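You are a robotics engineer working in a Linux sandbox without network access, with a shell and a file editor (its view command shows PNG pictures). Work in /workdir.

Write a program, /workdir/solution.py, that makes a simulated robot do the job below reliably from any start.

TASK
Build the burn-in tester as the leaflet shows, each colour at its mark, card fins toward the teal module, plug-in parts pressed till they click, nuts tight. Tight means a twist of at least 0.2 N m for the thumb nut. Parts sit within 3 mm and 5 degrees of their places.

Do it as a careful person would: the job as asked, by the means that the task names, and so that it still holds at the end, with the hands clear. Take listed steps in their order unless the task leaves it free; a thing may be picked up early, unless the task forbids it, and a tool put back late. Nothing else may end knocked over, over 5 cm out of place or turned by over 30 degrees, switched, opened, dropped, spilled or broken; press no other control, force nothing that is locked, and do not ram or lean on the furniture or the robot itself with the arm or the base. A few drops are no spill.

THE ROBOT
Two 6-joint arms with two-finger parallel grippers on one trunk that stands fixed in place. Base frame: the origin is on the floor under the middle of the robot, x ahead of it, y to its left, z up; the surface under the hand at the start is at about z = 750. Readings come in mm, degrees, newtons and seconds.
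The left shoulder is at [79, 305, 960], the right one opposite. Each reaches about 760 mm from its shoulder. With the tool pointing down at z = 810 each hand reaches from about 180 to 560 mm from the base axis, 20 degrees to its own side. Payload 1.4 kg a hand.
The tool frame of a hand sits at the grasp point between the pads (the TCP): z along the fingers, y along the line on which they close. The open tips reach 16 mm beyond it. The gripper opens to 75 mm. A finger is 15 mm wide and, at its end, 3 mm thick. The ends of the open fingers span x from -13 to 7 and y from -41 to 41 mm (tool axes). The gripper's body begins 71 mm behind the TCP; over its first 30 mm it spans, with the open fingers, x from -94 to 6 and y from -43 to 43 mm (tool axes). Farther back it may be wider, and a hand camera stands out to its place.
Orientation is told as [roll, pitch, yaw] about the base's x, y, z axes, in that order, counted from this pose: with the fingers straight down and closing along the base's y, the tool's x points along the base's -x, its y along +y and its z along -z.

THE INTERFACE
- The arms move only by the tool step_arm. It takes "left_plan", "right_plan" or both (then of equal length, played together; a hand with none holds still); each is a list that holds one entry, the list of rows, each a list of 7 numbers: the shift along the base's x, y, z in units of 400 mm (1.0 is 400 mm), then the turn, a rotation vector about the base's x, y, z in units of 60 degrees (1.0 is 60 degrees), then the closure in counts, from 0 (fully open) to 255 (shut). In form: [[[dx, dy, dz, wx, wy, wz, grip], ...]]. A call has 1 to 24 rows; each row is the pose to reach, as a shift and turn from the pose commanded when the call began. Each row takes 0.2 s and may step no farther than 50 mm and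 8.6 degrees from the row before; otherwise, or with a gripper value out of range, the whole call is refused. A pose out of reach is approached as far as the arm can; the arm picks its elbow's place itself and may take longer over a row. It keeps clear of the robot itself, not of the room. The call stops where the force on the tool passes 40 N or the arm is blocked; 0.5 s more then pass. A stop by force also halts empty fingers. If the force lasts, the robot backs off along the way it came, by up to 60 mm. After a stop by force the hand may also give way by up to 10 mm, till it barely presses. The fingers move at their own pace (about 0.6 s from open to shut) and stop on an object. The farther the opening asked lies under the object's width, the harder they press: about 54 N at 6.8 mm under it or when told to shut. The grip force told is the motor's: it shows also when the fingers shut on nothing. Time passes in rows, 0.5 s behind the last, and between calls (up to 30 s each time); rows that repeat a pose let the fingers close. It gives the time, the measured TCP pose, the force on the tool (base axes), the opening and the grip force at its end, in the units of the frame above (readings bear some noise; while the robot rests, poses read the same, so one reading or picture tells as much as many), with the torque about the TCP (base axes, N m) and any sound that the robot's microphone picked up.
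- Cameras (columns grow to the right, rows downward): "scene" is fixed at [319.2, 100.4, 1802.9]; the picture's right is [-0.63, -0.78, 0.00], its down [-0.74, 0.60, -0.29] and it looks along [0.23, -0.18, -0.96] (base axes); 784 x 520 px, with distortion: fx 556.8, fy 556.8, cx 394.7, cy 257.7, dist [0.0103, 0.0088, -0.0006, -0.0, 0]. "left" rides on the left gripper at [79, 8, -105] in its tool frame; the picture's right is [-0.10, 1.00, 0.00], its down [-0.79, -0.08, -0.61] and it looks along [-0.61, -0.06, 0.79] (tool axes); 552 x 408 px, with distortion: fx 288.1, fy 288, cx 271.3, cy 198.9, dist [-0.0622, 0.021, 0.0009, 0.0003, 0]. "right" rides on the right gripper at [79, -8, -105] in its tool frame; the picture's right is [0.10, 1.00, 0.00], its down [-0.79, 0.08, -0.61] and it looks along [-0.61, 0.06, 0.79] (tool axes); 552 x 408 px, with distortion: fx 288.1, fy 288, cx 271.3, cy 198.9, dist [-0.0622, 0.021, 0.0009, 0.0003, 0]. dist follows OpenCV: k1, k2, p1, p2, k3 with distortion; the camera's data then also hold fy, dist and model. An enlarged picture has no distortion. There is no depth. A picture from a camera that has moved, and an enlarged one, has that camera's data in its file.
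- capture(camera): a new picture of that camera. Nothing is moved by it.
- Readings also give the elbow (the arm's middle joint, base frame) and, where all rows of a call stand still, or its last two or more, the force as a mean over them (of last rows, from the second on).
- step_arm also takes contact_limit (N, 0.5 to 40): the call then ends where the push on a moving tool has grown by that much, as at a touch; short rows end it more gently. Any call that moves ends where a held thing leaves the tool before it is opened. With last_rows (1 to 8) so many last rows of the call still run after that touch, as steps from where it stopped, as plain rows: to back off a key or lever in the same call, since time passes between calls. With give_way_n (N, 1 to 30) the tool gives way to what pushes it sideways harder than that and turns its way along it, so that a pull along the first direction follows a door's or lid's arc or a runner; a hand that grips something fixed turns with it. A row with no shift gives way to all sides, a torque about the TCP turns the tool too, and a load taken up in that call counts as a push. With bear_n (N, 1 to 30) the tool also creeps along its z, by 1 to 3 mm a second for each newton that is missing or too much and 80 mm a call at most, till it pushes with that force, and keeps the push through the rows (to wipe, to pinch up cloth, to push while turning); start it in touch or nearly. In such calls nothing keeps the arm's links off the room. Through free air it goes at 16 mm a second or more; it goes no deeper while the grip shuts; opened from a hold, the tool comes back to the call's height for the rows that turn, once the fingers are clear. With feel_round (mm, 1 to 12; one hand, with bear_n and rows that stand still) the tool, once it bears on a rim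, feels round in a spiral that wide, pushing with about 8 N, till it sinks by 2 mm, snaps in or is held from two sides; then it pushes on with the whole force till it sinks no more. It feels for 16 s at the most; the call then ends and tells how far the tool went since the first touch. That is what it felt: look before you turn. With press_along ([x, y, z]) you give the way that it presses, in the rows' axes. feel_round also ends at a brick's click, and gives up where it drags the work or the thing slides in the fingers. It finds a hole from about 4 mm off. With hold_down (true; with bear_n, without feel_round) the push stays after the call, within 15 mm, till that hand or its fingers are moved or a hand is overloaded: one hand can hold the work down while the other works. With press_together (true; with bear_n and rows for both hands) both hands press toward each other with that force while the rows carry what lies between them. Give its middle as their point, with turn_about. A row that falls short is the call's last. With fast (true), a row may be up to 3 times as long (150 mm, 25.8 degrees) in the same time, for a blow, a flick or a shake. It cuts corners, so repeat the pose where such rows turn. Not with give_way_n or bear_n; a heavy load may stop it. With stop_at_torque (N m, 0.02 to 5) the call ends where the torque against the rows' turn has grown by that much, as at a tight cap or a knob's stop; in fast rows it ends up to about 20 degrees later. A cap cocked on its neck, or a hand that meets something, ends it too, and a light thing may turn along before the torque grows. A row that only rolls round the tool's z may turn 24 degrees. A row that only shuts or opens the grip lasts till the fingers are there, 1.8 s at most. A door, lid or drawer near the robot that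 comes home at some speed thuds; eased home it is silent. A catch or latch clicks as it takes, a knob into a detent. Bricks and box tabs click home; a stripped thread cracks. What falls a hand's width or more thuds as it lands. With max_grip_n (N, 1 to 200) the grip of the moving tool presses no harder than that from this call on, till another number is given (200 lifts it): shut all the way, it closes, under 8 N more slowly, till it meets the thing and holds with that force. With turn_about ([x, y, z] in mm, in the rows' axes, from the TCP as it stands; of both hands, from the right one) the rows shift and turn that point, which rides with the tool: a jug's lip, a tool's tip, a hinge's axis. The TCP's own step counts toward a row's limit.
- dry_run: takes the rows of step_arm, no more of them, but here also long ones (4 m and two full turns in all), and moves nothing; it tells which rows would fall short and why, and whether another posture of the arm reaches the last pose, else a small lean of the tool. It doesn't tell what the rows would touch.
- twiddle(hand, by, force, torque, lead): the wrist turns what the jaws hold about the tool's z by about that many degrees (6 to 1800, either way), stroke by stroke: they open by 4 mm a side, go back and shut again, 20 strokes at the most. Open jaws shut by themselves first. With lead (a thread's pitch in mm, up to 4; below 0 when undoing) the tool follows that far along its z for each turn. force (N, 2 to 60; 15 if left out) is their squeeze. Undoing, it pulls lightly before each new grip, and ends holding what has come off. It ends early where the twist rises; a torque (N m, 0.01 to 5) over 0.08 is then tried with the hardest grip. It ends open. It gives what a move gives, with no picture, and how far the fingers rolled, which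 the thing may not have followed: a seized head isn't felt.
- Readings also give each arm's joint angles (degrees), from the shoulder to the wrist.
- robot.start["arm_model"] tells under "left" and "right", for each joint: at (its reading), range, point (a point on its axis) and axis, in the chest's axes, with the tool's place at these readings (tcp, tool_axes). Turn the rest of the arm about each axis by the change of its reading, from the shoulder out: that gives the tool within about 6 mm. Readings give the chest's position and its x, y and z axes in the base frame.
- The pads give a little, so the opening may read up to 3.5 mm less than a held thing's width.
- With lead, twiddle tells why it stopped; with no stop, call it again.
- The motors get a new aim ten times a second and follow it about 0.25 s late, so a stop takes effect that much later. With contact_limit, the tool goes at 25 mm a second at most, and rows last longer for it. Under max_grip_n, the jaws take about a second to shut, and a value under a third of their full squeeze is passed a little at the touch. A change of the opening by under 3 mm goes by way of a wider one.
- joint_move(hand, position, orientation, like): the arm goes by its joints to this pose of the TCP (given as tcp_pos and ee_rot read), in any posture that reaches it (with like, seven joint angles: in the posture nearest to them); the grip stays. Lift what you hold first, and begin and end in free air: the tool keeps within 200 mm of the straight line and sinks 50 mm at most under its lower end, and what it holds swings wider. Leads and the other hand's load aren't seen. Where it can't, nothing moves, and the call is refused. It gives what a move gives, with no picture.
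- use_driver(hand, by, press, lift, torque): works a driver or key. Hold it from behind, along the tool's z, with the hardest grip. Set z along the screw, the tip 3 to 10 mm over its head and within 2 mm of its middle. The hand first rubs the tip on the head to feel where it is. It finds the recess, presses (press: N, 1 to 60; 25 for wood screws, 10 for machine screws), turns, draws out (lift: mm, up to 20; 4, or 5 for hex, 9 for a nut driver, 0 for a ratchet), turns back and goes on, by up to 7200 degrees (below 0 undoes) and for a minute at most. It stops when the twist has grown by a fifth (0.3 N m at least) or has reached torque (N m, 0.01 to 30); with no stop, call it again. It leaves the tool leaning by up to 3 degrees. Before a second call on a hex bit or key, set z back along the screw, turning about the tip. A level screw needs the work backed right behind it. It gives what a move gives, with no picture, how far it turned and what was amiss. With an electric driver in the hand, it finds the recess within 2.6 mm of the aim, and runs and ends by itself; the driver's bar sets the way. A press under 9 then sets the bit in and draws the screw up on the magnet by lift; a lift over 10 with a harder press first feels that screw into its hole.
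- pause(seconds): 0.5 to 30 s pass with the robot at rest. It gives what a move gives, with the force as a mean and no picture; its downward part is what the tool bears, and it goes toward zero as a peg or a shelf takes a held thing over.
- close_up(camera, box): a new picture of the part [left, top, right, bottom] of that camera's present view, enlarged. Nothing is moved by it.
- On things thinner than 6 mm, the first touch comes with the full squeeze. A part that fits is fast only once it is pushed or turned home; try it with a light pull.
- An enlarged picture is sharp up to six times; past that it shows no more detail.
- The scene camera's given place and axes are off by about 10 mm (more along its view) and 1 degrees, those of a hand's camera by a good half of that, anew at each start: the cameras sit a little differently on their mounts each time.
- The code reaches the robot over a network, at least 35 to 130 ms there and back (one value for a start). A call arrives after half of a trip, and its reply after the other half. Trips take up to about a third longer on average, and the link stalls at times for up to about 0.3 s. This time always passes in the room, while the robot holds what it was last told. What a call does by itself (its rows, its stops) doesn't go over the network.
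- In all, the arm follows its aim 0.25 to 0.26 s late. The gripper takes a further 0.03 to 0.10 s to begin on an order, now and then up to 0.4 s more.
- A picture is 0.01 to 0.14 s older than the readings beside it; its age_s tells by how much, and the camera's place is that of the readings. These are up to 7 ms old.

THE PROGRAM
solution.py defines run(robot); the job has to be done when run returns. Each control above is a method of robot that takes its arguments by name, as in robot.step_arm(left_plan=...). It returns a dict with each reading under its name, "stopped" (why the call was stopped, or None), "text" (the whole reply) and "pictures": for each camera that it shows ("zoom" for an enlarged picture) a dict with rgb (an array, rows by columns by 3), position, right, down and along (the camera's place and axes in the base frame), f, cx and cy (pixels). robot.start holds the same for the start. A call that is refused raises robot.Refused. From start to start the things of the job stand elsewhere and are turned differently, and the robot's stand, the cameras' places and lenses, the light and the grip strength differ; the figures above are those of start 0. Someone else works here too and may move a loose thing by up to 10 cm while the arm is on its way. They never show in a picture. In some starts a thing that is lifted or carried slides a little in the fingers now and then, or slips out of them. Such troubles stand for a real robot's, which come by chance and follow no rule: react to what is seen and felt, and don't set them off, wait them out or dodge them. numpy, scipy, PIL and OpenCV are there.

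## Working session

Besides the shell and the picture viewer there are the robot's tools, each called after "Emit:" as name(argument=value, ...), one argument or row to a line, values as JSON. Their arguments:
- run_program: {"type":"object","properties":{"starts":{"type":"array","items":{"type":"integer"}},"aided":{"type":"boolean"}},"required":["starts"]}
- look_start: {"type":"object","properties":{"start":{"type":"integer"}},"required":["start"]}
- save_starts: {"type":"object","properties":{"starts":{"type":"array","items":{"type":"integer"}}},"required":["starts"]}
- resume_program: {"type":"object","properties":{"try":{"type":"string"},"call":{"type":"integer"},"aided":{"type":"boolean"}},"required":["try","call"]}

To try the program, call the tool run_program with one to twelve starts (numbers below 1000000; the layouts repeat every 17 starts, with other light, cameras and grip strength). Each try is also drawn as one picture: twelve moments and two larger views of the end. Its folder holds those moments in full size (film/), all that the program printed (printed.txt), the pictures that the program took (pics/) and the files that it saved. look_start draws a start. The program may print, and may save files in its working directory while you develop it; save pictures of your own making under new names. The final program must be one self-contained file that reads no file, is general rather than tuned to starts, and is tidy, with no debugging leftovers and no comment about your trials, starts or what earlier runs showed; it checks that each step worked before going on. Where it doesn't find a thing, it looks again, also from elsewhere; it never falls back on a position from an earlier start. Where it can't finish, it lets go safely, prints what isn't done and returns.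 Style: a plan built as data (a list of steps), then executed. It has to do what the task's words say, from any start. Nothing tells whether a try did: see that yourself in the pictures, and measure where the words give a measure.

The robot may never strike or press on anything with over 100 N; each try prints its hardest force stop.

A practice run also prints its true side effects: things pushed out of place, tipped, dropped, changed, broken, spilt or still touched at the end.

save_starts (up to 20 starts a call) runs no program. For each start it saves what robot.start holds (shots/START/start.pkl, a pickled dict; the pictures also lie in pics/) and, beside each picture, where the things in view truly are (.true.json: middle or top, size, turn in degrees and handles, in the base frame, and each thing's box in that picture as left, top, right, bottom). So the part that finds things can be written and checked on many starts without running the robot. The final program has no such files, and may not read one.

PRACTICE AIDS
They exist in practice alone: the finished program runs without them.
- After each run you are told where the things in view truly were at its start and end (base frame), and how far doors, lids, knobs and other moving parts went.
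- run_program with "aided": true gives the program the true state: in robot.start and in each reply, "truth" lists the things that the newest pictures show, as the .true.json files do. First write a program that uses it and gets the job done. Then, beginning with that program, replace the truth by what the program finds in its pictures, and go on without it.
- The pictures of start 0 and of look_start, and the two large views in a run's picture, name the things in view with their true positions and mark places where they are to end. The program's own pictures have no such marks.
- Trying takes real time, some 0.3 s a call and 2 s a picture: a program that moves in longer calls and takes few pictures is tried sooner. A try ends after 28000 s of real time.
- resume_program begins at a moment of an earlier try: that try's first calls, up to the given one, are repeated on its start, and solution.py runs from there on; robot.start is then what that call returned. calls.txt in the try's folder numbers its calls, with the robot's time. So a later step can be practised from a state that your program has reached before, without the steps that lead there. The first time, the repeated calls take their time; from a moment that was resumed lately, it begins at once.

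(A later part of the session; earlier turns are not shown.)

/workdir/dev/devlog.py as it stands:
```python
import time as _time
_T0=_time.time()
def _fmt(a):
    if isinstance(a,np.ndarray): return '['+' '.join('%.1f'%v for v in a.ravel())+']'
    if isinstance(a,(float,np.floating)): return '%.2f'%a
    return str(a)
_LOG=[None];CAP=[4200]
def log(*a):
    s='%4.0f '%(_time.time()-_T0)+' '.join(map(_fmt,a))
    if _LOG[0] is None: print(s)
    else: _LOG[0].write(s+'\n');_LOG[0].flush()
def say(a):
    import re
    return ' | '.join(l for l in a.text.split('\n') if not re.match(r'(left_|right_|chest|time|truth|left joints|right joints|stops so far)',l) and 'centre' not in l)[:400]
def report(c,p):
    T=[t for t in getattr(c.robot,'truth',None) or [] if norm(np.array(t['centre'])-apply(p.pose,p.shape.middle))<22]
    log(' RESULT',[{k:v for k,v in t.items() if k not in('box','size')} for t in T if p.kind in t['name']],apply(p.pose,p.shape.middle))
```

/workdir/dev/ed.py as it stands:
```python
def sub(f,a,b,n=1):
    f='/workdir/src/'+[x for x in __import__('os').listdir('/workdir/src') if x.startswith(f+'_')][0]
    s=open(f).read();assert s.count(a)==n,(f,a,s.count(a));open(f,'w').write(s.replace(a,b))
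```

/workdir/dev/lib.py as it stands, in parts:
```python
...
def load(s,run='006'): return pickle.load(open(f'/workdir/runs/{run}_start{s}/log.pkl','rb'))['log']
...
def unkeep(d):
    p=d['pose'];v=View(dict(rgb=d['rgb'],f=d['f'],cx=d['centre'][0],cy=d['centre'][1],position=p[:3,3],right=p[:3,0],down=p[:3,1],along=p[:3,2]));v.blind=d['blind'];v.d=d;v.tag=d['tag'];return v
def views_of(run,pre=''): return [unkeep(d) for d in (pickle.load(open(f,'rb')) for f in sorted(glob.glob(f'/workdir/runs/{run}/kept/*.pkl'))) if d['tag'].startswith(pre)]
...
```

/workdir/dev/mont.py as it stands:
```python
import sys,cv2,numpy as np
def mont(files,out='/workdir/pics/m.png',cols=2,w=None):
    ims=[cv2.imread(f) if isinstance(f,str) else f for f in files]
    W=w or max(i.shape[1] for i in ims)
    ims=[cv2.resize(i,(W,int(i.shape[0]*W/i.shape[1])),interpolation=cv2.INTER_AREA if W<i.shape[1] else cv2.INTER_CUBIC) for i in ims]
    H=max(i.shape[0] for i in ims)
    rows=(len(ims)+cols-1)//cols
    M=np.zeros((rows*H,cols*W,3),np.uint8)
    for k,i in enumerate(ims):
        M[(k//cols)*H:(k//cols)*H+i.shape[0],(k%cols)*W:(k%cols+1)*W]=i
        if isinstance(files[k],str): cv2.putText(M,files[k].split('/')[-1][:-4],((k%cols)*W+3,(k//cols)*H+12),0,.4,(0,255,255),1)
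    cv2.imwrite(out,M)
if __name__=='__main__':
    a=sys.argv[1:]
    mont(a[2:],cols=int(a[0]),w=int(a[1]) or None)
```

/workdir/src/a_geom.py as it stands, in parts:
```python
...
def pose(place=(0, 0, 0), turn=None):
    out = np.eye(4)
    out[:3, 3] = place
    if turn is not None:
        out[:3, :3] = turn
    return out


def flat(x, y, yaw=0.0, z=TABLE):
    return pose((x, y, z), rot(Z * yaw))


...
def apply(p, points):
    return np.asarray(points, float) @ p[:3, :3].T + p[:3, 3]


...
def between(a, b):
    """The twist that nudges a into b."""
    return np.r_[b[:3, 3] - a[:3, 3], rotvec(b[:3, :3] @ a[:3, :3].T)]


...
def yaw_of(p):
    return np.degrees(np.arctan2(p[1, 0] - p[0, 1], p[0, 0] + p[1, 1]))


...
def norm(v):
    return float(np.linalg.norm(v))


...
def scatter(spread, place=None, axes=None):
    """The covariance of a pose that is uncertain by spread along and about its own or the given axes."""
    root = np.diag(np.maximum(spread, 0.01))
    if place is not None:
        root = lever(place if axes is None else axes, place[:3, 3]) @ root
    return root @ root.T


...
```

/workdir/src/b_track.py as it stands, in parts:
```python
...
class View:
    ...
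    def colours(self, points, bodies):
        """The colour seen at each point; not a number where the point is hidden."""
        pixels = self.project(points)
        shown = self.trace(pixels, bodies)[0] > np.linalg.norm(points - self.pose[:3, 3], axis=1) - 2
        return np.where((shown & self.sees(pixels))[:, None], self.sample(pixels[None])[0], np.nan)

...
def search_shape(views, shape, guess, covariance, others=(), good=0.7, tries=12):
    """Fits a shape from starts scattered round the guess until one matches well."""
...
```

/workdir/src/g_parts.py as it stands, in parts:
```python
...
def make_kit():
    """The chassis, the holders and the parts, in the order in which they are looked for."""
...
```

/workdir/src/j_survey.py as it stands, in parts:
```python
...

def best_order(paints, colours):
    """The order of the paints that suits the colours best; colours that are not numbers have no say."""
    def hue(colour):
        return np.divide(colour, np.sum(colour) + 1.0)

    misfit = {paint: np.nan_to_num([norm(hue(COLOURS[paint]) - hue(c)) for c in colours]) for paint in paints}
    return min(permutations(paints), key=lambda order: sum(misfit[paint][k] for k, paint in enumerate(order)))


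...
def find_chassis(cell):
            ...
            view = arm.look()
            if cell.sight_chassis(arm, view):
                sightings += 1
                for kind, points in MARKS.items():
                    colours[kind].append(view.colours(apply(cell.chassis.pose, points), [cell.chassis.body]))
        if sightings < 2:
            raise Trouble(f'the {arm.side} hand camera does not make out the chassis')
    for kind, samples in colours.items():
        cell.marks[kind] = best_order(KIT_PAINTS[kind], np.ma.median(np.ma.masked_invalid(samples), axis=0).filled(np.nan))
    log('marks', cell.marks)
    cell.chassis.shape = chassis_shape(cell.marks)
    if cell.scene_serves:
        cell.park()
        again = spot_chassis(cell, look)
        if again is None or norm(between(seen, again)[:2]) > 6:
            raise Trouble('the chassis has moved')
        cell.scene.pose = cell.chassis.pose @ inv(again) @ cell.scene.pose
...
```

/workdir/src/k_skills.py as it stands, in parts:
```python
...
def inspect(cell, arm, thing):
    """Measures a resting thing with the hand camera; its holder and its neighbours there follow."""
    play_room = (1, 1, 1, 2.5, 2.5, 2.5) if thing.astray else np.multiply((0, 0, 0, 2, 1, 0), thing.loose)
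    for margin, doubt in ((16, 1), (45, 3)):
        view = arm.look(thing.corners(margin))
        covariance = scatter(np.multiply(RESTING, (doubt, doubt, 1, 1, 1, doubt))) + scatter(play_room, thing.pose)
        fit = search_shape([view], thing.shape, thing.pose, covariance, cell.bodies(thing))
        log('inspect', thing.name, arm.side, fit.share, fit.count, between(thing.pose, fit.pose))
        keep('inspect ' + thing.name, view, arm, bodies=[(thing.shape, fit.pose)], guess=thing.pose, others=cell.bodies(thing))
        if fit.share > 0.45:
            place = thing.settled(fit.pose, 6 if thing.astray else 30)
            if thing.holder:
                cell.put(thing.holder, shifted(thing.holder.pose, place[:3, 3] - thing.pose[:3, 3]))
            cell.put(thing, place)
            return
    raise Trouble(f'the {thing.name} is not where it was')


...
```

```bash
cd /workdir; cat solution.py | head -80; echo ------; cut -c1-260 runs/041_start1061/log.txt | grep -n -i -E "fuse|THINGS" | head -30
```

```text
import sys;sys.path.insert(0,'/workdir/dev')
from h import *
import lib
def run(robot):
    quiet();lib.CAP[0]=1300
    c=Cell(Proxy(robot));s=int(os.getcwd().split('start')[-1]) if 'start' in os.getcwd() else int(abs(robot.start['right_tcp_pos'][0])*10)
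    mode=int(abs(robot.start['right_tcp_pos'][0])*10+.5)%3
    go(c,0,4)
    if c.chassis.pose is None or c.chassis.pose[0,3]>WORK_X+10: return
    log('THINGS',*[(t.name,between(flat(0,0),t.pose).round()[[0,1,5]].tolist()) for t in c.things if t.holder is None or t.kind in('card','fuse')])
    arm=c.arms['right'];out=[]
    fs=sorted(c.of_kind('fuse'),key=lambda p:-p.pose[1,3])
    try:
      for k,part in enumerate(fs):
        g=best_grasp(grasps_of(part,[arm]),[Station(part.pose)],c.obstacles(part))[1]
        before=part.pose;approach(c,part,g);out.append(between(before,part.pose).round(1)[[0,5]].tolist())
        if k==4: break
        goal=part.pose@g.pose@pose(Y*4*(-1)**k)
        for back in (30,20): arm.move(goal@pose(-Z*(back+10)),goal@pose(-Z*back),stride=12)
        arm.move(goal,stride=7);p0=arm.pose
        if mode==1: arm.grip(0,max_grip_n=5)
        if mode==2: arm.grip(g.width-0.8)
        p1=arm.pose;arm.grip(0,max_grip_n=200)
        log('EXP',mode,between(goal,p0)[:3],between(p0,p1)[:3],between(p0,arm.pose)[:3],arm.gap)
        arm.move(shifted(arm.pose,Z*28),stride=7,free=False);part.leave(part.pose)
        arm.travel(shifted(arm.pose,(270-arm.pose[0,3],-20*k,-15)));withdraw(arm,20)
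    except Trouble as e: out.append(str(e))
    print('mode',mode,out)
------
22:  68 marks {'module': ('grey', 'teal'), 'card': ('red', 'yellow', 'green', 'white', 'orange'), 'fuse': ('purple', 'orange', 'orange', 'purple', 'orange')}
35: 123   locate fuse strip 0.61 0.71 0.72 701 0.57 [386.8 -248.2 -1.3 -0.1 0.0 -21.8]
53: 164 inspect fuse strip right 0.81 194 [1.2 7.9 -0.5 -0.1 0.1 -0.1]
82: 286   locate fuse strip 0.74 0.75 0.74 671 0.58 [388.6 -279.8 -0.6 -0.0 -0.1 -21.6]
93: 314 THINGS ('chassis', [400.0, -36.0, -1.0]) ('card rack', [438.0, 203.0, -7.0]) ('fan tray', [633.0, 172.0, 8.0]) ('fuse strip', [389.0, -280.0, -22.0]) ('bar rest', [647.0, -330.0, -15.0]) ('red card', [438.0, 203.0, -7.0]) ('yellow card', [431.0, 140.0, -7
96: 322 inspect orange fuse right 0.28 20 [-10.1 -13.8 -0.7 2.3 4.1 0.6]
97: 324 inspect orange fuse right 0.17 36 [3.8 -28.9 -0.3 1.0 0.4 3.6]
```

```bash
cd /workdir; cat dev/lib.py; cat dev/show.py; sed -n 93p runs/041_start1061/log.txt; ls runs/041_start1061 shots/1061 shots/1061/pics; sed -n 45,60p runs/041_start1061/log.txt | cut -c1-200
```

```text
import os,glob,sys,pickle,time
for _f in sorted(glob.glob('/workdir/src/*.py')): exec(compile(open(_f).read(),_f,'exec'))
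exec(open('/workdir/dev/devlog.py').read())
np.set_printoptions(precision=2,suppress=True,linewidth=200)
from mont import mont
def load(s,run='006'): return pickle.load(open(f'/workdir/runs/{run}_start{s}/log.pkl','rb'))['log']
def draw(view,bodies,scale=1,gamma=.7,im=None,flip=False,crop=None):
    im=cv2.resize((255*(view.rgb/255.)**gamma).astype(np.uint8)[...,::-1],None,fx=scale,fy=scale,interpolation=cv2.INTER_CUBIC)
    for k,(s,p) in enumerate(bodies):
        e=Edges(view,s,p,[b for j,b in enumerate(bodies) if j!=k],limit=9000)
        if not e.count: continue
        px,n=e.locate(p)
        for q,nn,pa in zip(px,n,e.painted):
            t=nn[::-1]*(1,-1);c=(q+.5)*scale-.5
            cv2.line(im,tuple(((c-t*1.2)*16).astype(int)),tuple(((c+t*1.2)*16).astype(int)),(0,0,255) if pa else (255,255,0),1,cv2.LINE_AA,4)
    if crop is not None: im=im[int(crop[1]*scale):int(crop[3]*scale),int(crop[0]*scale):int(crop[2]*scale)]
    return cv2.rotate(im,cv2.ROTATE_180) if flip else im
def tune(make,par,data,free=None,iters=3,fixed=(),spread=(20,20,20,4,4,4),reach=3,pw=.3):
    """data: list of [view,pose,others]; bundle-adjusts shape parameters"""
    par=dict(par);names=[k for k in (free or par) if k not in fixed]
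    for it in range(iters):
        S=make(par);alts=[]
        for k in names:
            q=dict(par);q[k]+=1e-3;alts.append(make(q))
        H=np.eye(len(names)+1)*pw;g=np.zeros(len(names)+1);rs=[]
        for d in data:
            v,p=d[0],d[1];oth=d[2] if len(d)>2 else ()
            sp=d[3] if len(d)>3 else spread
            f=fit_shape([v],S,p,sp,oth,reaches=(3,2,2));p=d[1]=f.pose
            e=Edges(v,S,p,oth,limit=9000)
            if e.count<8: continue
            e.learn_colours(p);px,n,off,w=e.measure(p,reach);Jp=e.slopes(p,n)
            eye=apply(inv(p),v.pose[:3,3]);base=S.outline(eye)[0];cols=[]
            for a in alts:
                o=a.outline(eye)[0]
                cols.append((((o-base)[e.index]@p[:3,:3].T)*Jp[:,:3]).sum(1)/1e-3 if len(o)==len(base) else np.zeros(e.count))
            Jq=np.array(cols+[np.sign(e.step.sum(1))*0]).T
            w=w/(1+(off/1.)**2);rs.append(np.sqrt((w*off**2).sum()/w.sum()))
            A=Jp.T@(Jp*w[:,None])+np.diag(1/np.maximum(sp,1e-3)**2);B=Jq.T@(Jp*w[:,None])
            H+=Jq.T@(Jq*w[:,None])-B@np.linalg.solve(A,B.T);g+=Jq.T@(w*off)-B@np.linalg.solve(A,Jp.T@(w*off))
        x=np.linalg.solve(H,g)
        for k,dx in zip(names,x): par[k]+=float(np.clip(dx*1.3,-.8,.8))
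    print('rms',np.round(rs,2));print({k:round(v,2) for k,v in par.items()})
    return par
def tool_of(r,h): return pose(r[h+'_tcp_pos'],Rotation.from_euler('xyz',r[h+'_ee_rot'],degrees=True).as_matrix()@DOWN)
KEPT=[]
def keep(tag,view,arm=None,**kw):
    os.makedirs('kept',exist_ok=True)
    KEPT.append(dict(tag=tag,rgb=view.rgb,f=view.f,centre=view.centre,pose=view.pose.copy(),blind=view.blind,tool=arm and arm.pose,side=arm and arm.side,gap=arm and arm.gap,**kw));pickle.dump(KEPT[-1],open('kept/%03d.pkl'%(len(KEPT)-1),'wb'));KEPT[-1]=None;return view
def dump(**kw): pickle.dump(dict(log=KEPT,**kw),open('log.pkl','wb'))
def unkeep(d):
    p=d['pose'];v=View(dict(rgb=d['rgb'],f=d['f'],cx=d['centre'][0],cy=d['centre'][1],position=p[:3,3],right=p[:3,0],down=p[:3,1],along=p[:3,2]));v.blind=d['blind'];v.d=d;v.tag=d['tag'];return v
def views_of(run,pre=''): return [unkeep(d) for d in (pickle.load(open(f,'rb')) for f in sorted(glob.glob(f'/workdir/runs/{run}/kept/*.pkl'))) if d['tag'].startswith(pre)]
def pic(v,g=.7): return (255*(v.rgb/255.)**g).astype(np.uint8)[::-1,::-1,::-1]
def quiet(): _LOG[0]=open('log.txt','w')
def truth_things(r):
    out=[]
    for t in r['truth']:
        n=t['name'];c=t['centre'];p=flat(c[0],c[1],t['yaw']+90,t['foot_top_z'][0]);w=n.split()[0]
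        s={'retaining':bar_shape,'fan':fan_shape,'plug-in':relay_shape,'network':lambda:module_shape('teal'),'power':lambda:module_shape('grey')}.get(w)
        s=s() if s else card_shape(w) if 'card' in n else fuse_shape(w) if 'fuse' in n else None
        if s: out.append(Thing(n,s,p))
    return out
def tune2(make,par,data,fixed=(),reaches=(10,8,6,5,4,3,3,2),pw=.15,cap=1.5):
    """data: [view,pose,others,spread,anchor]; priors stay anchored"""
    par=dict(par);names=[k for k in par if k not in fixed]
    for reach in reaches:
        S=make(par);alts=[make({**par,k:par[k]+1e-3}) for k in names]
        H=np.eye(len(names))*pw;g=np.zeros(len(names));rs=[];back=[]
        for d in data:
            v,p,oth,sp,anchor=d;e=Edges(v,S,p,oth,limit=9000)
            if e.count<8: continue
            if reach<5: e.learn_colours(p)
            px,n,off,w=e.measure(p,reach);Jp=e.slopes(p,n)
            eye=apply(inv(p),v.pose[:3,3]);base=S.outline(eye)[0];cols=[]
            for a in alts:
                o=a.outline(eye)[0]
                cols.append((((o-base)[e.index]@p[:3,:3].T)*Jp[:,:3]).sum(1)/1e-3 if len(o)==len(base) else np.zeros(e.count))
            Jq=np.array(cols).T;w=w/(1+(off/(reach/2.5))**2);rs.append(np.sqrt((w*off**2).sum()/w.sum()));w=w/(1+w.sum()/100)
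            P=np.diag(1/np.maximum(sp,1e-3)**2);A=Jp.T@(Jp*w[:,None])+P;B=Jq.T@(Jp*w[:,None]);b=Jp.T@(w*off)-P@between(anchor,p)
            H+=Jq.T@(Jq*w[:,None])-B@np.linalg.solve(A,B.T);g+=Jq.T@(w*off)-B@np.linalg.solve(A,b);back.append((d,A,B,b))
        x=np.clip(np.linalg.solve(H,g),-cap,cap)
        for k,dx in zip(names,x): par[k]+=float(dx)
        for d,A,B,b in back: d[1]=nudged(d[1],np.linalg.solve(A,b-B.T@x))
    print('rms',np.round(rs,2));print({k:round(v,2) for k,v in par.items()})
    return par
from h import *
run=sys.argv[1];pre=sys.argv[2] if len(sys.argv)>2 else '';sel=eval('np.s_['+sys.argv[3]+']') if len(sys.argv)>3 else np.s_[:]
V=[v for v in views_of(run) if re.search(pre,v.tag)][sel];ims=[]
for v in V:
    im=draw(v,v.d.get('bodies',[]),flip=True);cv2.putText(im,v.tag,(3,14),0,.5,(0,255,255),1);ims.append(im)
mont(ims,cols=min(3,len(ims)) if len(ims)!=4 else 2,w=520 if len(ims)>4 or len(ims)==3 else 700)
 314 THINGS ('chassis', [400.0, -36.0, -1.0]) ('card rack', [438.0, 203.0, -7.0]) ('fan tray', [633.0, 172.0, 8.0]) ('fuse strip', [389.0, -280.0, -22.0]) ('bar rest', [647.0, -330.0, -15.0]) ('red card', [438.0, 203.0, -7.0]) ('yellow card', [431.0, 140.0, -7.0]) ('green card', [445.0, 267.0, -7.0]) ('white card', [434.0, 171.0, -7.0]) ('orange card', [441.0, 235.0, -7.0]) ('purple fuse', [389.0, -280.0, -22.0]) ('orange fuse', [415.0, -213.0, -22.0]) ('orange fuse', [402.0, -246.0, -22.0]) ('purple fuse', [362.0, -347.0, -22.0]) ('orange fuse', [375.0, -313.0, -22.0]) ('grey module', [556.0, -314.0, -8.0]) ('teal module', [556.0, -235.0, 2.0]) ('relay', [461.0, -456.0, 10.0]) ('nut', [736.0, -194.0, 0.0]) ('relay', [492.0, -298.0, 6.0]) ('nut', [690.0, -203.0, 0.0])
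runs/041_start1061:
calls.txt
ck_0.pkl
ck_1.pkl
ck_2.pkl
ck_3.pkl
film
film.png
kept
log.txt
pics
printed.txt
solution.py
trace.txt

shots/1061:
pics
start.pkl

shots/1061/pics:
000_left.json
000_left.png
000_left.true.json
000_right.json
000_right.png
000_right.true.json
000_scene.json
000_scene.png
000_scene.true.json
 142   miss right [1.4 -0.3 -2.6 0.0 -0.2 -0.2] [-0.2 -0.4 -0.5 0.0 0.2 0.1]
 145   miss left [-0.0 0.4 1.8 0.3 -0.1 0.2] [0.0 -0.7 -1.3 -0.1 -0.0 -0.2]
 154   locate card rack 0.83 0.85 0.79 423 0.78 [434.1 203.4 -3.9 0.8 0.3 -6.7]
 154 #### STEP 3 draw the chassis within reach
 154 CHECKPOINT 3 49
 154 lane 2.79 9.70 30
 157   miss left [1.9 3.6 0.0 0.1 0.2 -0.1] [0.0 -0.5 -0.3 0.1 -0.1 -0.1]
 161   miss right [-0.2 -0.4 2.6 -0.3 0.1 -0.1] [0.7 -0.6 -2.0 0.0 0.1 -0.0]
 164 inspect fuse strip right 0.81 194 [1.2 7.9 -0.5 -0.1 0.1 -0.1]
 165   miss right [-0.2 1.5 -0.2 0.3 -0.2 0.2] [0.6 -0.8 -0.4 -0.1 0.1 -0.1]
 167   miss right [0.7 -1.1 0.6 -0.2 -0.0 -0.2] [0.4 0.1 -0.5 0.0 0.0 0.1]
 168   miss right [0.1 1.7 0.5 0.3 -0.1 0.2] [0.9 -0.6 -0.2 -0.1 -0.0 -0.0]
 168  at [-0.2 -1.7 -0.5 -0.3 0.1 -0.2] [-2.2 -0.4 3.0]
 170   miss right [-1.0 -1.2 0.1 -0.3 0.3 0.1] [1.0 0.4 0.2 0.1 -0.1 0.1]
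 170   miss right [0.5 -1.1 0.1 0.2 -0.0 -0.2] [0.4 -0.3 0.2 -0.1 0.1 0.1]
 172  gripped [-0.3 0.8 -0.0 -0.1 -0.0 0.2] 7.40
```

```bash
cd /workdir; dev/py /workdir/dev/show.py 041_start1061 'fuse' ; sed -n 60,100p runs/041_start1061/log.txt | grep -v miss | cut -c1-200; python3 -c "
import json
for t in json.load(open('shots/1061/pics/000_scene.true.json')):
    print(t)
" | cut -c1-220
```

```text
 172  gripped [-0.3 0.8 -0.0 -0.1 -0.0 0.2] 7.40
 193 left chassis 0.90 789 [2.1 -0.6 -0.2 0.2 -0.2 0.3] 3.87
 196 right chassis 0.90 815 [0.8 1.5 0.1 0.0 -0.1 -0.1] 1.31
 199 gaps [10.6, 10.6] [1.2 0.0 0.0]
 206 lag [9.5 1.4 0.0] [array([ 5.3, -2. , -0.5]), array([ 7.8,  3.2, -3.1])]
 217 left chassis 0.88 721 [0.9 0.1 -1.0 0.0 0.0 -0.4] 0.47
 220 right chassis 0.90 767 [0.6 0.8 0.3 0.0 0.0 -0.2] 0.72
 220 chassis [400.0 -35.9 0.0 0.0 0.0 -0.5]
 255   locate chassis 0.61 0.60 0.89 1117 0.89 [399.1 -38.5 -1.6 -0.2 0.4 -0.4]
 265   locate card rack 0.58 0.60 0.24 241 0.18 [645.0 171.4 2.4 0.3 -0.0 11.1]
 269   locate card rack 0.56 0.60 0.24 252 0.18 [645.3 171.8 2.1 0.4 -0.1 11.2]
 279   locate fan tray 0.90 0.89 0.92 640 0.92 [632.9 172.3 -1.1 -0.3 0.1 8.1]
 286   locate fuse strip 0.74 0.75 0.74 671 0.58 [388.6 -279.8 -0.6 -0.0 -0.1 -21.6]
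 292   locate bar rest 0.69 0.71 0.95 396 0.95 [646.7 -329.8 -1.0 0.0 -0.1 -14.7]
 294   locate grey module 0.75 0.75 0.91 128 0.91 [556.4 -314.3 1.6 -0.1 -0.7 -7.8]
 295   locate teal module 0.79 0.72 0.90 126 0.90 [555.7 -234.7 1.0 -0.1 -0.7 2.1]
 297   locate relay 0.83 0.82 1.00 185 1.00 [460.8 -456.5 -1.1 -0.2 0.1 10.2]
 299   locate nut 0.89 0.91 0.99 148 0.99 [736.0 -194.1 0.0 -0.0 -0.0 -0.1]
 301   locate relay 0.84 0.84 1.00 152 1.00 [491.6 -297.5 -0.6 0.0 -0.2 5.6]
 303   locate nut 0.94 0.89 0.90 133 0.90 [690.4 -202.8 0.7 -0.0 -0.0 -0.1]
 314   locate card rack 0.94 0.88 0.84 438 0.84 [437.8 203.1 -1.7 0.8 0.3 -6.6]
 314 THINGS ('chassis', [400.0, -36.0, -1.0]) ('card rack', [438.0, 203.0, -7.0]) ('fan tray', [633.0, 172.0, 8.0]) ('fuse strip', [389.0, -280.0, -22.0]) ('bar rest', [647.0, -330.0, -15.0]) ('red ca
 322 inspect orange fuse right 0.28 20 [-10.1 -13.8 -0.7 2.3 4.1 0.6]
 324 inspect orange fuse right 0.17 36 [3.8 -28.9 -0.3 1.0 0.4 3.6]
time_s
things
```

View /workdir/pics/m.png

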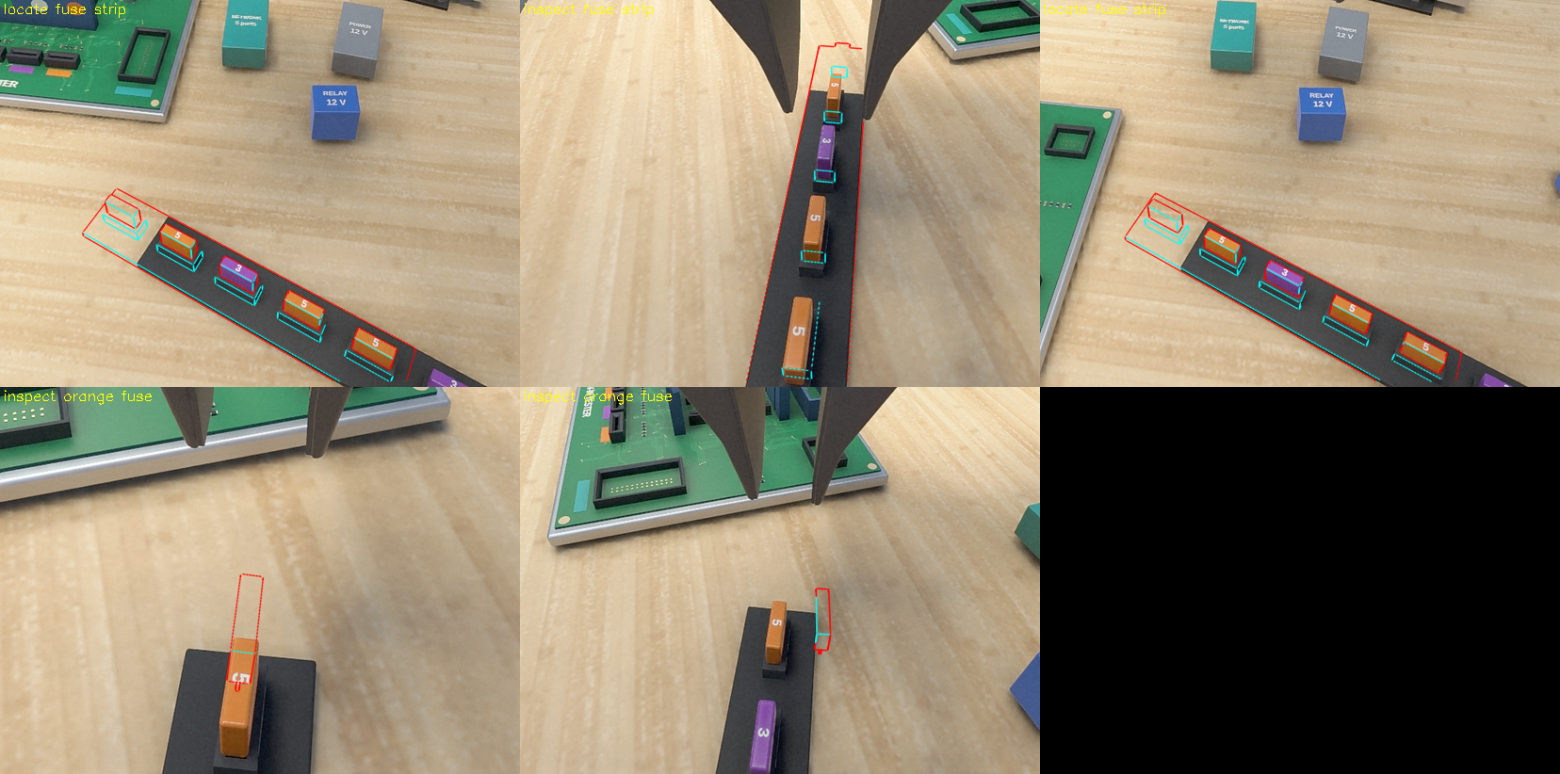

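```bash
cd /workdir; cat dev/ed.py; cat > /tmp/e1.py <<'EOF'
from ed import sub
sub('g',"""# its reach from the thing's middle and how well the colours have to match
Cue = namedtuple('Cue', 'looks width height slack least', defaults=(0.55,))""","""# its reach from the thing's middle, how well the colours have to match, and the shifts along y that may deceive
Cue = namedtuple('Cue', 'looks width height slack least slips', defaults=(0.55, ()))""")
sub('g',"Kind(Cue(['dark'], 60, 20, 70, 0.6))","Kind(Cue(['dark'], 60, 20, 70, 0.6, (-32, 32)))")
sub('g',"Kind(Cue(['dark'], 30, 5, 80, 0.6), 0,","Kind(Cue(['dark'], 30, 5, 80, 0.6, (-36, 36)), 0,")
sub('j',"""            fit = search_shape([close], shape, place, scatter(spread), good=0.6, tries=5)
""","""            fit = max((search_shape([close], shape, place @ pose(Y * slip), scatter(spread), good=0.6, tries=3 if slip else 5)
                       for slip in (0, *cue.slips)), key=lambda fit: fit.merit)
""")
EOF
dev/py /tmp/e1.py
cat > /tmp/t1.py <<'EOF'
from h import *
import glob
for run in sorted(glob.glob('/workdir/runs/041_*'))+sorted(glob.glob('/workdir/runs/035_*'))[:6]:
    run=run.split('/')[-1]
    for v in views_of(run,'locate fuse strip')[:2]+views_of(run,'locate card rack')[-1:]:
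        sh,p=v.d['bodies'][0];pitch=36 if 'fuse' in v.tag else 32
        p=flat(*p[:2,3],yaw_of(p));t=time.time()
        print(run,v.tag,[(round(f.share,2),round(f.merit,2),f.count) for f in [search_shape([v],sh,p@pose(Y*s),scatter((2,2,1.5,.3,.3,3)),good=.6,tries=3) for s in(0,-pitch,pitch)]],round(time.time()-t,1))
EOF
dev/py /tmp/t1.py
```

```text
def sub(f,a,b,n=1):
    f='/workdir/src/'+[x for x in __import__('os').listdir('/workdir/src') if x.startswith(f+'_')][0]
    s=open(f).read();assert s.count(a)==n,(f,a,s.count(a));open(f,'w').write(s.replace(a,b))
041_start1039 locate fuse strip [(np.float64(0.98), np.float64(0.98), 937), (np.float64(0.74), np.float64(0.53), 726), (np.float64(0.73), np.float64(0.54), 751)] 0.8
041_start1039 locate fuse strip [(np.float64(0.94), np.float64(0.94), 893), (np.float64(0.65), np.float64(0.48), 660), (np.float64(0.71), np.float64(0.57), 705)] 0.8
041_start1039 locate card rack [(np.float64(0.86), np.float64(0.86), 468), (np.float64(0.64), np.float64(0.56), 400), (np.float64(0.67), np.float64(0.58), 344)] 1.2
041_start1044 locate fuse strip [(np.float64(0.71), np.float64(0.55), 645), (np.float64(0.97), np.float64(0.97), 804), (np.float64(0.57), np.float64(0.46), 541)] 0.8
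041_start1044 locate fuse strip [(np.float64(0.74), np.float64(0.64), 709), (np.float64(0.93), np.float64(0.93), 754), (np.float64(0.58), np.float64(0.5), 533)] 0.8
041_start1044 locate card rack [(np.float64(0.83), np.float64(0.83), 417), (np.float64(0.6), np.float64(0.49), 378), (np.float64(0.67), np.float64(0.58), 322)] 1.4
041_start1061 locate fuse strip [(np.float64(0.72), np.float64(0.57), 701), (np.float64(0.94), np.float64(0.94), 726), (np.float64(0.58), np.float64(0.48), 556)] 0.8
041_start1061 locate fuse strip [(np.float64(0.74), np.float64(0.58), 672), (np.float64(0.94), np.float64(0.94), 693), (np.float64(0.56), np.float64(0.42), 538)] 0.7
041_start1061 locate card rack [(np.float64(0.84), np.float64(0.84), 438), (np.float64(0.62), np.float64(0.51), 396), (np.float64(0.69), np.float64(0.61), 346)] 1.4
041_start1067 locate fuse strip [(np.float64(0.91), np.float64(0.91), 828), (np.float64(0.69), np.float64(0.52), 656), (np.float64(0.69), np.float64(0.65), 608)] 0.6
041_start1067 locate fuse strip [(np.float64(0.96), np.float64(0.96), 837), (np.float64(0.63), np.float64(0.46), 632), (np.float64(0.71), np.float64(0.66), 614)] 0.6
041_start1067 locate card rack [(np.float64(0.86), np.float64(0.86), 395), (np.float64(0.61), np.float64(0.49), 333), (np.float64(0.61), np.float64(0.47), 353)] 1.4
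041_start1072 locate fuse strip [(np.float64(0.7), np.float64(0.53), 667), (np.float64(0.95), np.float64(0.95), 729), (np.float64(0.57), np.float64(0.41), 525)] 0.6
041_start1072 locate fuse strip [(np.float64(0.74), np.float64(0.59), 652), (np.float64(0.92), np.float64(0.92), 674), (np.float64(0.54), np.float64(0.39), 523)] 0.5
041_start1072 locate card rack [(np.float64(0.84), np.float64(0.84), 459), (np.float64(0.48), np.float64(0.4), 385), (np.float64(0.69), np.float64(0.61), 371)] 1.2
041_start1074 locate fuse strip [(np.float64(0.99), np.float64(0.99), 976), (np.float64(0.71), np.float64(0.53), 740), (np.float64(0.75), np.float64(0.58), 765)] 0.9
041_start1074 locate fuse strip [(np.float64(0.99), np.float64(0.99), 960), (np.float64(0.7), np.float64(0.51), 723), (np.float64(0.74), np.float64(0.59), 749)] 0.9
041_start1074 locate card rack [(np.float64(0.91), np.float64(0.91), 461), (np.float64(0.74), np.float64(0.73), 426), (np.float64(0.67), np.float64(0.52), 381)] 1.3
041_start1086 locate fuse strip [(np.float64(0.96), np.float64(0.96), 916), (np.float64(0.7), np.float64(0.54), 702), (np.float64(0.68), np.float64(0.57), 692)] 0.6
041_start1086 locate fuse strip [(np.float64(0.96), np.float64(0.96), 917), (np.float64(0.68), np.float64(0.52), 695), (np.float64(0.69), np.float64(0.57), 693)] 0.8
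041_start1086 locate card rack [(np.float64(0.91), np.float64(0.91), 483), (np.float64(0.68), np.float64(0.6), 407), (np.float64(0.74), np.float64(0.69), 394)] 1.1
041_start1089 locate fuse strip [(np.float64(0.7), np.float64(0.53), 614), (np.float64(0.97), np.float64(0.97), 793), (np.float64(0.57), np.float64(0.39), 521)] 0.7
041_start1089 locate fuse strip [(np.float64(0.73), np.float64(0.55), 660), (np.float64(0.95), np.float64(0.95), 708), (np.float64(0.57), np.float64(0.42), 523)] 0.7
041_start1089 locate card rack [(np.float64(0.81), np.float64(0.81), 447), (np.float64(0.46), np.float64(0.38), 362), (np.float64(0.65), np.float64(0.55), 339)] 1.3
041_start1093 locate fuse strip [(np.float64(0.99), np.float64(0.99), 915), (np.float64(0.72), np.float64(0.58), 625), (np.float64(0.78), np.float64(0.71), 619)] 0.6
041_start1093 locate fuse strip [(np.float64(0.99), np.float64(0.99), 922), (np.float64(0.71), np.float64(0.51), 611), (np.float64(0.81), np.float64(0.8), 615)] 0.6
041_start1093 locate card rack [(np.float64(0.74), np.float64(0.71), 441), (np.float64(0.53), np.float64(0.43), 295), (np.float64(0.57), np.float64(0.52), 398)] 1.2
041_start53 locate fuse strip [(np.float64(0.98), np.float64(0.98), 939), (np.float64(0.74), np.float64(0.53), 720), (np.float64(0.71), np.float64(0.55), 739)] 0.7
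041_start53 locate fuse strip [(np.float64(0.95), np.float64(0.95), 902), (np.float64(0.68), np.float64(0.51), 690), (np.float64(0.69), np.float64(0.54), 698)] 0.7
041_start53 locate card rack [(np.float64(0.84), np.float64(0.84), 455), (np.float64(0.68), np.float64(0.59), 415), (np.float64(0.66), np.float64(0.58), 371)] 1.2
041_start54 locate fuse strip [(np.float64(0.97), np.float64(0.97), 1000), (np.float64(0.73), np.float64(0.56), 670), (np.float64(0.71), np.float64(0.59), 666)] 0.9
041_start54 locate fuse strip [(np.float64(0.97), np.float64(0.97), 1001), (np.float64(0.71), np.float64(0.54), 664), (np.float64(0.73), np.float64(0.59), 672)] 0.9
041_start54 locate card rack [(np.float64(0.81), np.float64(0.81), 576), (np.float64(0.76), np.float64(0.76), 483), (np.float64(0.63), np.float64(0.59), 486)] 1.0
041_start56 locate fuse strip [(np.float64(0.92), np.float64(0.92), 558), (np.float64(0.68), np.float64(0.48), 453), (np.float64(0.69), np.float64(0.56), 433)] 0.7
041_start56 locate fuse strip [(np.float64(0.94), np.float64(0.94), 577), (np.float64(0.66), np.float64(0.46), 447), (np.float64(0.7), np.float64(0.59), 445)] 0.7
041_start56 locate card rack [(np.float64(0.82), np.float64(0.82), 438), (np.float64(0.81), np.float64(0.81), 332), (np.float64(0.6), np.float64(0.54), 388)] 0.9
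035_start49 locate fuse strip [(np.float64(0.97), np.float64(0.97), 530), (np.float64(0.7), np.float64(0.52), 472), (np.float64(0.67), np.float64(0.52), 470)] 0.8
035_start49 locate fuse strip [(np.float64(0.99), np.float64(0.99), 534), (np.float64(0.69), np.float64(0.51), 470), (np.float64(0.69), np.float64(0.55), 474)] 0.8
035_start49 locate card rack [(np.float64(0.75), np.float64(0.67), 605), (np.float64(0.61), np.float64(0.53), 507), (np.float64(0.57), np.float64(0.46), 501)] 1.8
035_start50 locate fuse strip [(np.float64(0.98), np.float64(0.98), 616), (np.float64(0.73), np.float64(0.57), 473), (np.float64(0.76), np.float64(0.71), 478)] 0.6
035_start50 locate fuse strip [(np.float64(0.99), np.float64(0.99), 625), (np.float64(0.73), np.float64(0.57), 479), (np.float64(0.73), np.float64(0.58), 468)] 0.7
035_start50 locate card rack [(np.float64(0.82), np.float64(0.82), 525), (np.float64(0.69), np.float64(0.67), 449), (np.float64(0.66), np.float64(0.59), 440)] 1.2
035_start51 locate fuse strip [(np.float64(0.99), np.float64(0.99), 580), (np.float64(0.72), np.float64(0.54), 439), (np.float64(0.72), np.float64(0.6), 424)] 0.6
035_start51 locate fuse strip [(np.float64(0.99), np.float64(0.99), 583), (np.float64(0.73), np.float64(0.55), 454), (np.float64(0.71), np.float64(0.59), 422)] 0.6
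035_start51 locate card rack [(np.float64(0.76), np.float64(0.76), 535), (np.float64(0.68), np.float64(0.68), 463), (np.float64(0.64), np.float64(0.6), 465)] 0.9
035_start52 locate fuse strip [(np.float64(0.95), np.float64(0.95), 567), (np.float64(0.68), np.float64(0.47), 505), (np.float64(0.69), np.float64(0.54), 505)] 0.8
035_start52 locate fuse strip [(np.float64(0.83), np.float64(0.83), 517), (np.float64(0.55), np.float64(0.37), 390), (np.float64(0.65), np.float64(0.48), 475)] 0.8
035_start52 locate card rack [(np.float64(0.67), np.float64(0.41), 567), (np.float64(0.17), np.float64(0.1), 434), (np.float64(0.04), np.float64(0.03), 468)] 1.0
035_start54 locate fuse strip [(np.float64(0.97), np.float64(0.97), 1005), (np.float64(0.73), np.float64(0.57), 677), (np.float64(0.72), np.float64(0.59), 672)] 1.0
035_start54 locate fuse strip [(np.float64(0.97), np.float64(0.97), 1000), (np.float64(0.71), np.float64(0.54), 663), (np.float64(0.73), np.float64(0.59), 672)] 1.0
035_start54 locate card rack [(np.float64(0.72), np.float64(0.51), 562), (np.float64(0.58), np.float64(0.35), 533), (np.float64(0.55), np.float64(0.33), 526)] 1.3
```

```bash
cd /workdir; cat > /tmp/t2.py <<'EOF'
from h import *
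import glob,collections
def hue(c): return np.divide(c,np.sum(c)+1.0)
out=collections.defaultdict(list)
for run in sorted(glob.glob('/workdir/runs/03[015]_*')):
    for f in sorted(glob.glob(run+'/kept/*.pkl')):
        try: d=pickle.load(open(f,'rb'))
        except Exception as e: continue
        w=d['tag'].split()
        if w[0]!='inspect' or w[-1] not in KIT_PAINTS: continue
        v=unkeep(d);sh,p=d['bodies'][0]
        pts=apply(p,[sh.middle*(1,1,0)+Z*sh.high[2]+(sh.hi[0]-sh.lo[0])*(a,b,0) for a in(-.35,0,.35) for b in(-.35,0,.35)])
        c=np.nanmedian(v.colours(pts,[]),axis=0)
        m={q:norm(hue(COLOURS[q])-hue(c)) for q in set(KIT_PAINTS[w[-1]])}
        out[d['tag']].append((m[w[1]],min(x for q,x in m.items() if q!=w[1])))
for k,x in out.items():
    x=np.array(x);print(k,len(x),'own',np.nanpercentile(x[:,0],(50,90,100)),'margin',np.nanpercentile(x[:,1]-x[:,0],(0,5,50)),np.isnan(x[:,0]).sum())
EOF
dev/py /tmp/t2.py 2>&1 | tail -20
```

```text
inspect teal module 37 own [0.05 0.07 0.33] margin [-0.22  0.16  0.2 ] 0
inspect grey module 34 own [0.06 0.08 0.09] margin [0.1  0.1  0.14] 0
inspect orange card 34 own [0.02 0.04 0.05] margin [0.06 0.1  0.12] 0
inspect white card 34 own [0.01 0.03 0.05] margin [0.23 0.25 0.27] 0
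inspect green card 34 own [0.06 0.08 0.08] margin [0.2  0.21 0.23] 0
inspect yellow card 34 own [0.02 0.03 0.04] margin [0.09 0.1  0.13] 0
inspect red card 34 own [0.06 0.07 0.09] margin [0.15 0.16 0.16] 0
inspect orange fuse 101 own [0.08 0.14 0.35] margin [-0.15  0.15  0.28] 0
inspect purple fuse 65 own [0.05 0.09 0.13] margin [0.23 0.28 0.38] 0
```

```bash
cd /workdir; cat > /tmp/e2.py <<'EOF'
from ed import sub
sub('j',"""            fit = max((search_shape([close], shape, place @ pose(Y * slip), scatter(spread), good=0.6, tries=3 if slip else 5)
                       for slip in (0, *cue.slips)), key=lambda fit: fit.merit)
""","""            fit = search_shape([close], shape, place, scatter(spread), good=0.6, tries=5)
            for slip in cue.slips if fit.merit < 0.8 else ():
                other = search_shape([close], shape, place @ pose(Y * slip), scatter(spread), good=0.6, tries=3)
                fit = other if other.merit > max(0.7, fit.merit + 0.15) else fit
""")
sub('j','''def best_order(paints, colours):
    """The order of the paints that suits the colours best; colours that are not numbers have no say."""
    def hue(colour):
        return np.divide(colour, np.sum(colour) + 1.0)

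    misfit = {paint: np.nan_to_num([norm(hue(COLOURS[paint]) - hue(c)) for c in colours]) for paint in paints}
    return min(permutations(paints), key=lambda order: sum(misfit[paint][k] for k, paint in enumerate(order)))
''','''def misfit(paint, colour):
    """How far a colour's hue is from the paint's; a colour that is not a number has no say."""
    return np.nan_to_num(norm(np.divide(COLOURS[paint], sum(COLOURS[paint])) - colour / (colour.sum() + 1)))


def best_order(paints, colours):
    """The order of the paints that suits the colours best."""
    return min(permutations(paints), key=lambda order: sum(map(misfit, order, colours)))


def wrong_paint(view, part, place):
    """True if the top of the part at this place shows the colour of another of its kind."""
    top = part.core + np.mgrid[-0.35:0.36:0.35, -0.35:0.36:0.35, 0.5:1].reshape(3, -1).T * (part.shape.hi[0] - part.shape.lo[0])
    colour = typical(view.colours(apply(place, top), [(part.shape, place)]))
    return any(misfit(paint, colour) < misfit(part.paint, colour) - 0.04 for paint in KIT_PAINTS.get(part.kind, ()))


def typical(colours):
    """The median of those colours that are numbers."""
    return np.ma.median(np.ma.masked_invalid(colours), axis=0).filled(np.nan)
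''')
sub('j',"best_order(KIT_PAINTS[kind], np.ma.median(np.ma.masked_invalid(samples), axis=0).filled(np.nan))","best_order(KIT_PAINTS[kind], typical(samples))")
sub('k',"        if fit.share > 0.45:\n            place = thing.settled","        if fit.share > 0.45 and not wrong_paint(view, thing, fit.pose):\n            place = thing.settled")
EOF
dev/py /tmp/e2.py
cat > /tmp/t2.py <<'EOF'
from h import *
import glob,collections
kit={t.name:t for t in make_kit()};n=0
for run in sorted(glob.glob('/workdir/runs/03[0-9]_*')):
    for f in sorted(glob.glob(run+'/kept/*.pkl')):
        try: d=pickle.load(open(f,'rb'))
        except Exception as e: continue
        if not d['tag'].startswith('inspect'): continue
        v=unkeep(d);sh,p=d['bodies'][0];n+=1
        if wrong_paint(v,kit[d['tag'][8:]],p): print(f,d['tag'],between(d['guess'],p))
print(n, typical(np.full((4,3),np.nan)), best_order(KIT_PAINTS['fuse'],np.array([[200,100,30.],[np.nan]*3,[100,40,150],[100,40,150],[200,100,30]])))
EOF
dev/py /tmp/t2.py 2>&1 | tail -20
```

```text
/workdir/runs/031_start45/kept/029.pkl inspect teal module [-3.36 12.02 -0.91 -0.12  0.24  1.22]
/workdir/runs/033_start24/kept/031.pkl inspect teal module [ 67.83 -23.5    2.77  -0.04  -0.64  -6.  ]
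/workdir/runs/033_start26/kept/041.pkl inspect teal module [-2.74  3.32 -1.51  2.74 -0.02  0.49]
/workdir/runs/035_start54/kept/100.pkl inspect orange fuse [ 0.26 -1.61 -0.33  0.19  1.54  0.19]
1063 [nan nan nan] ('orange', 'orange', 'purple', 'purple', 'orange')
```

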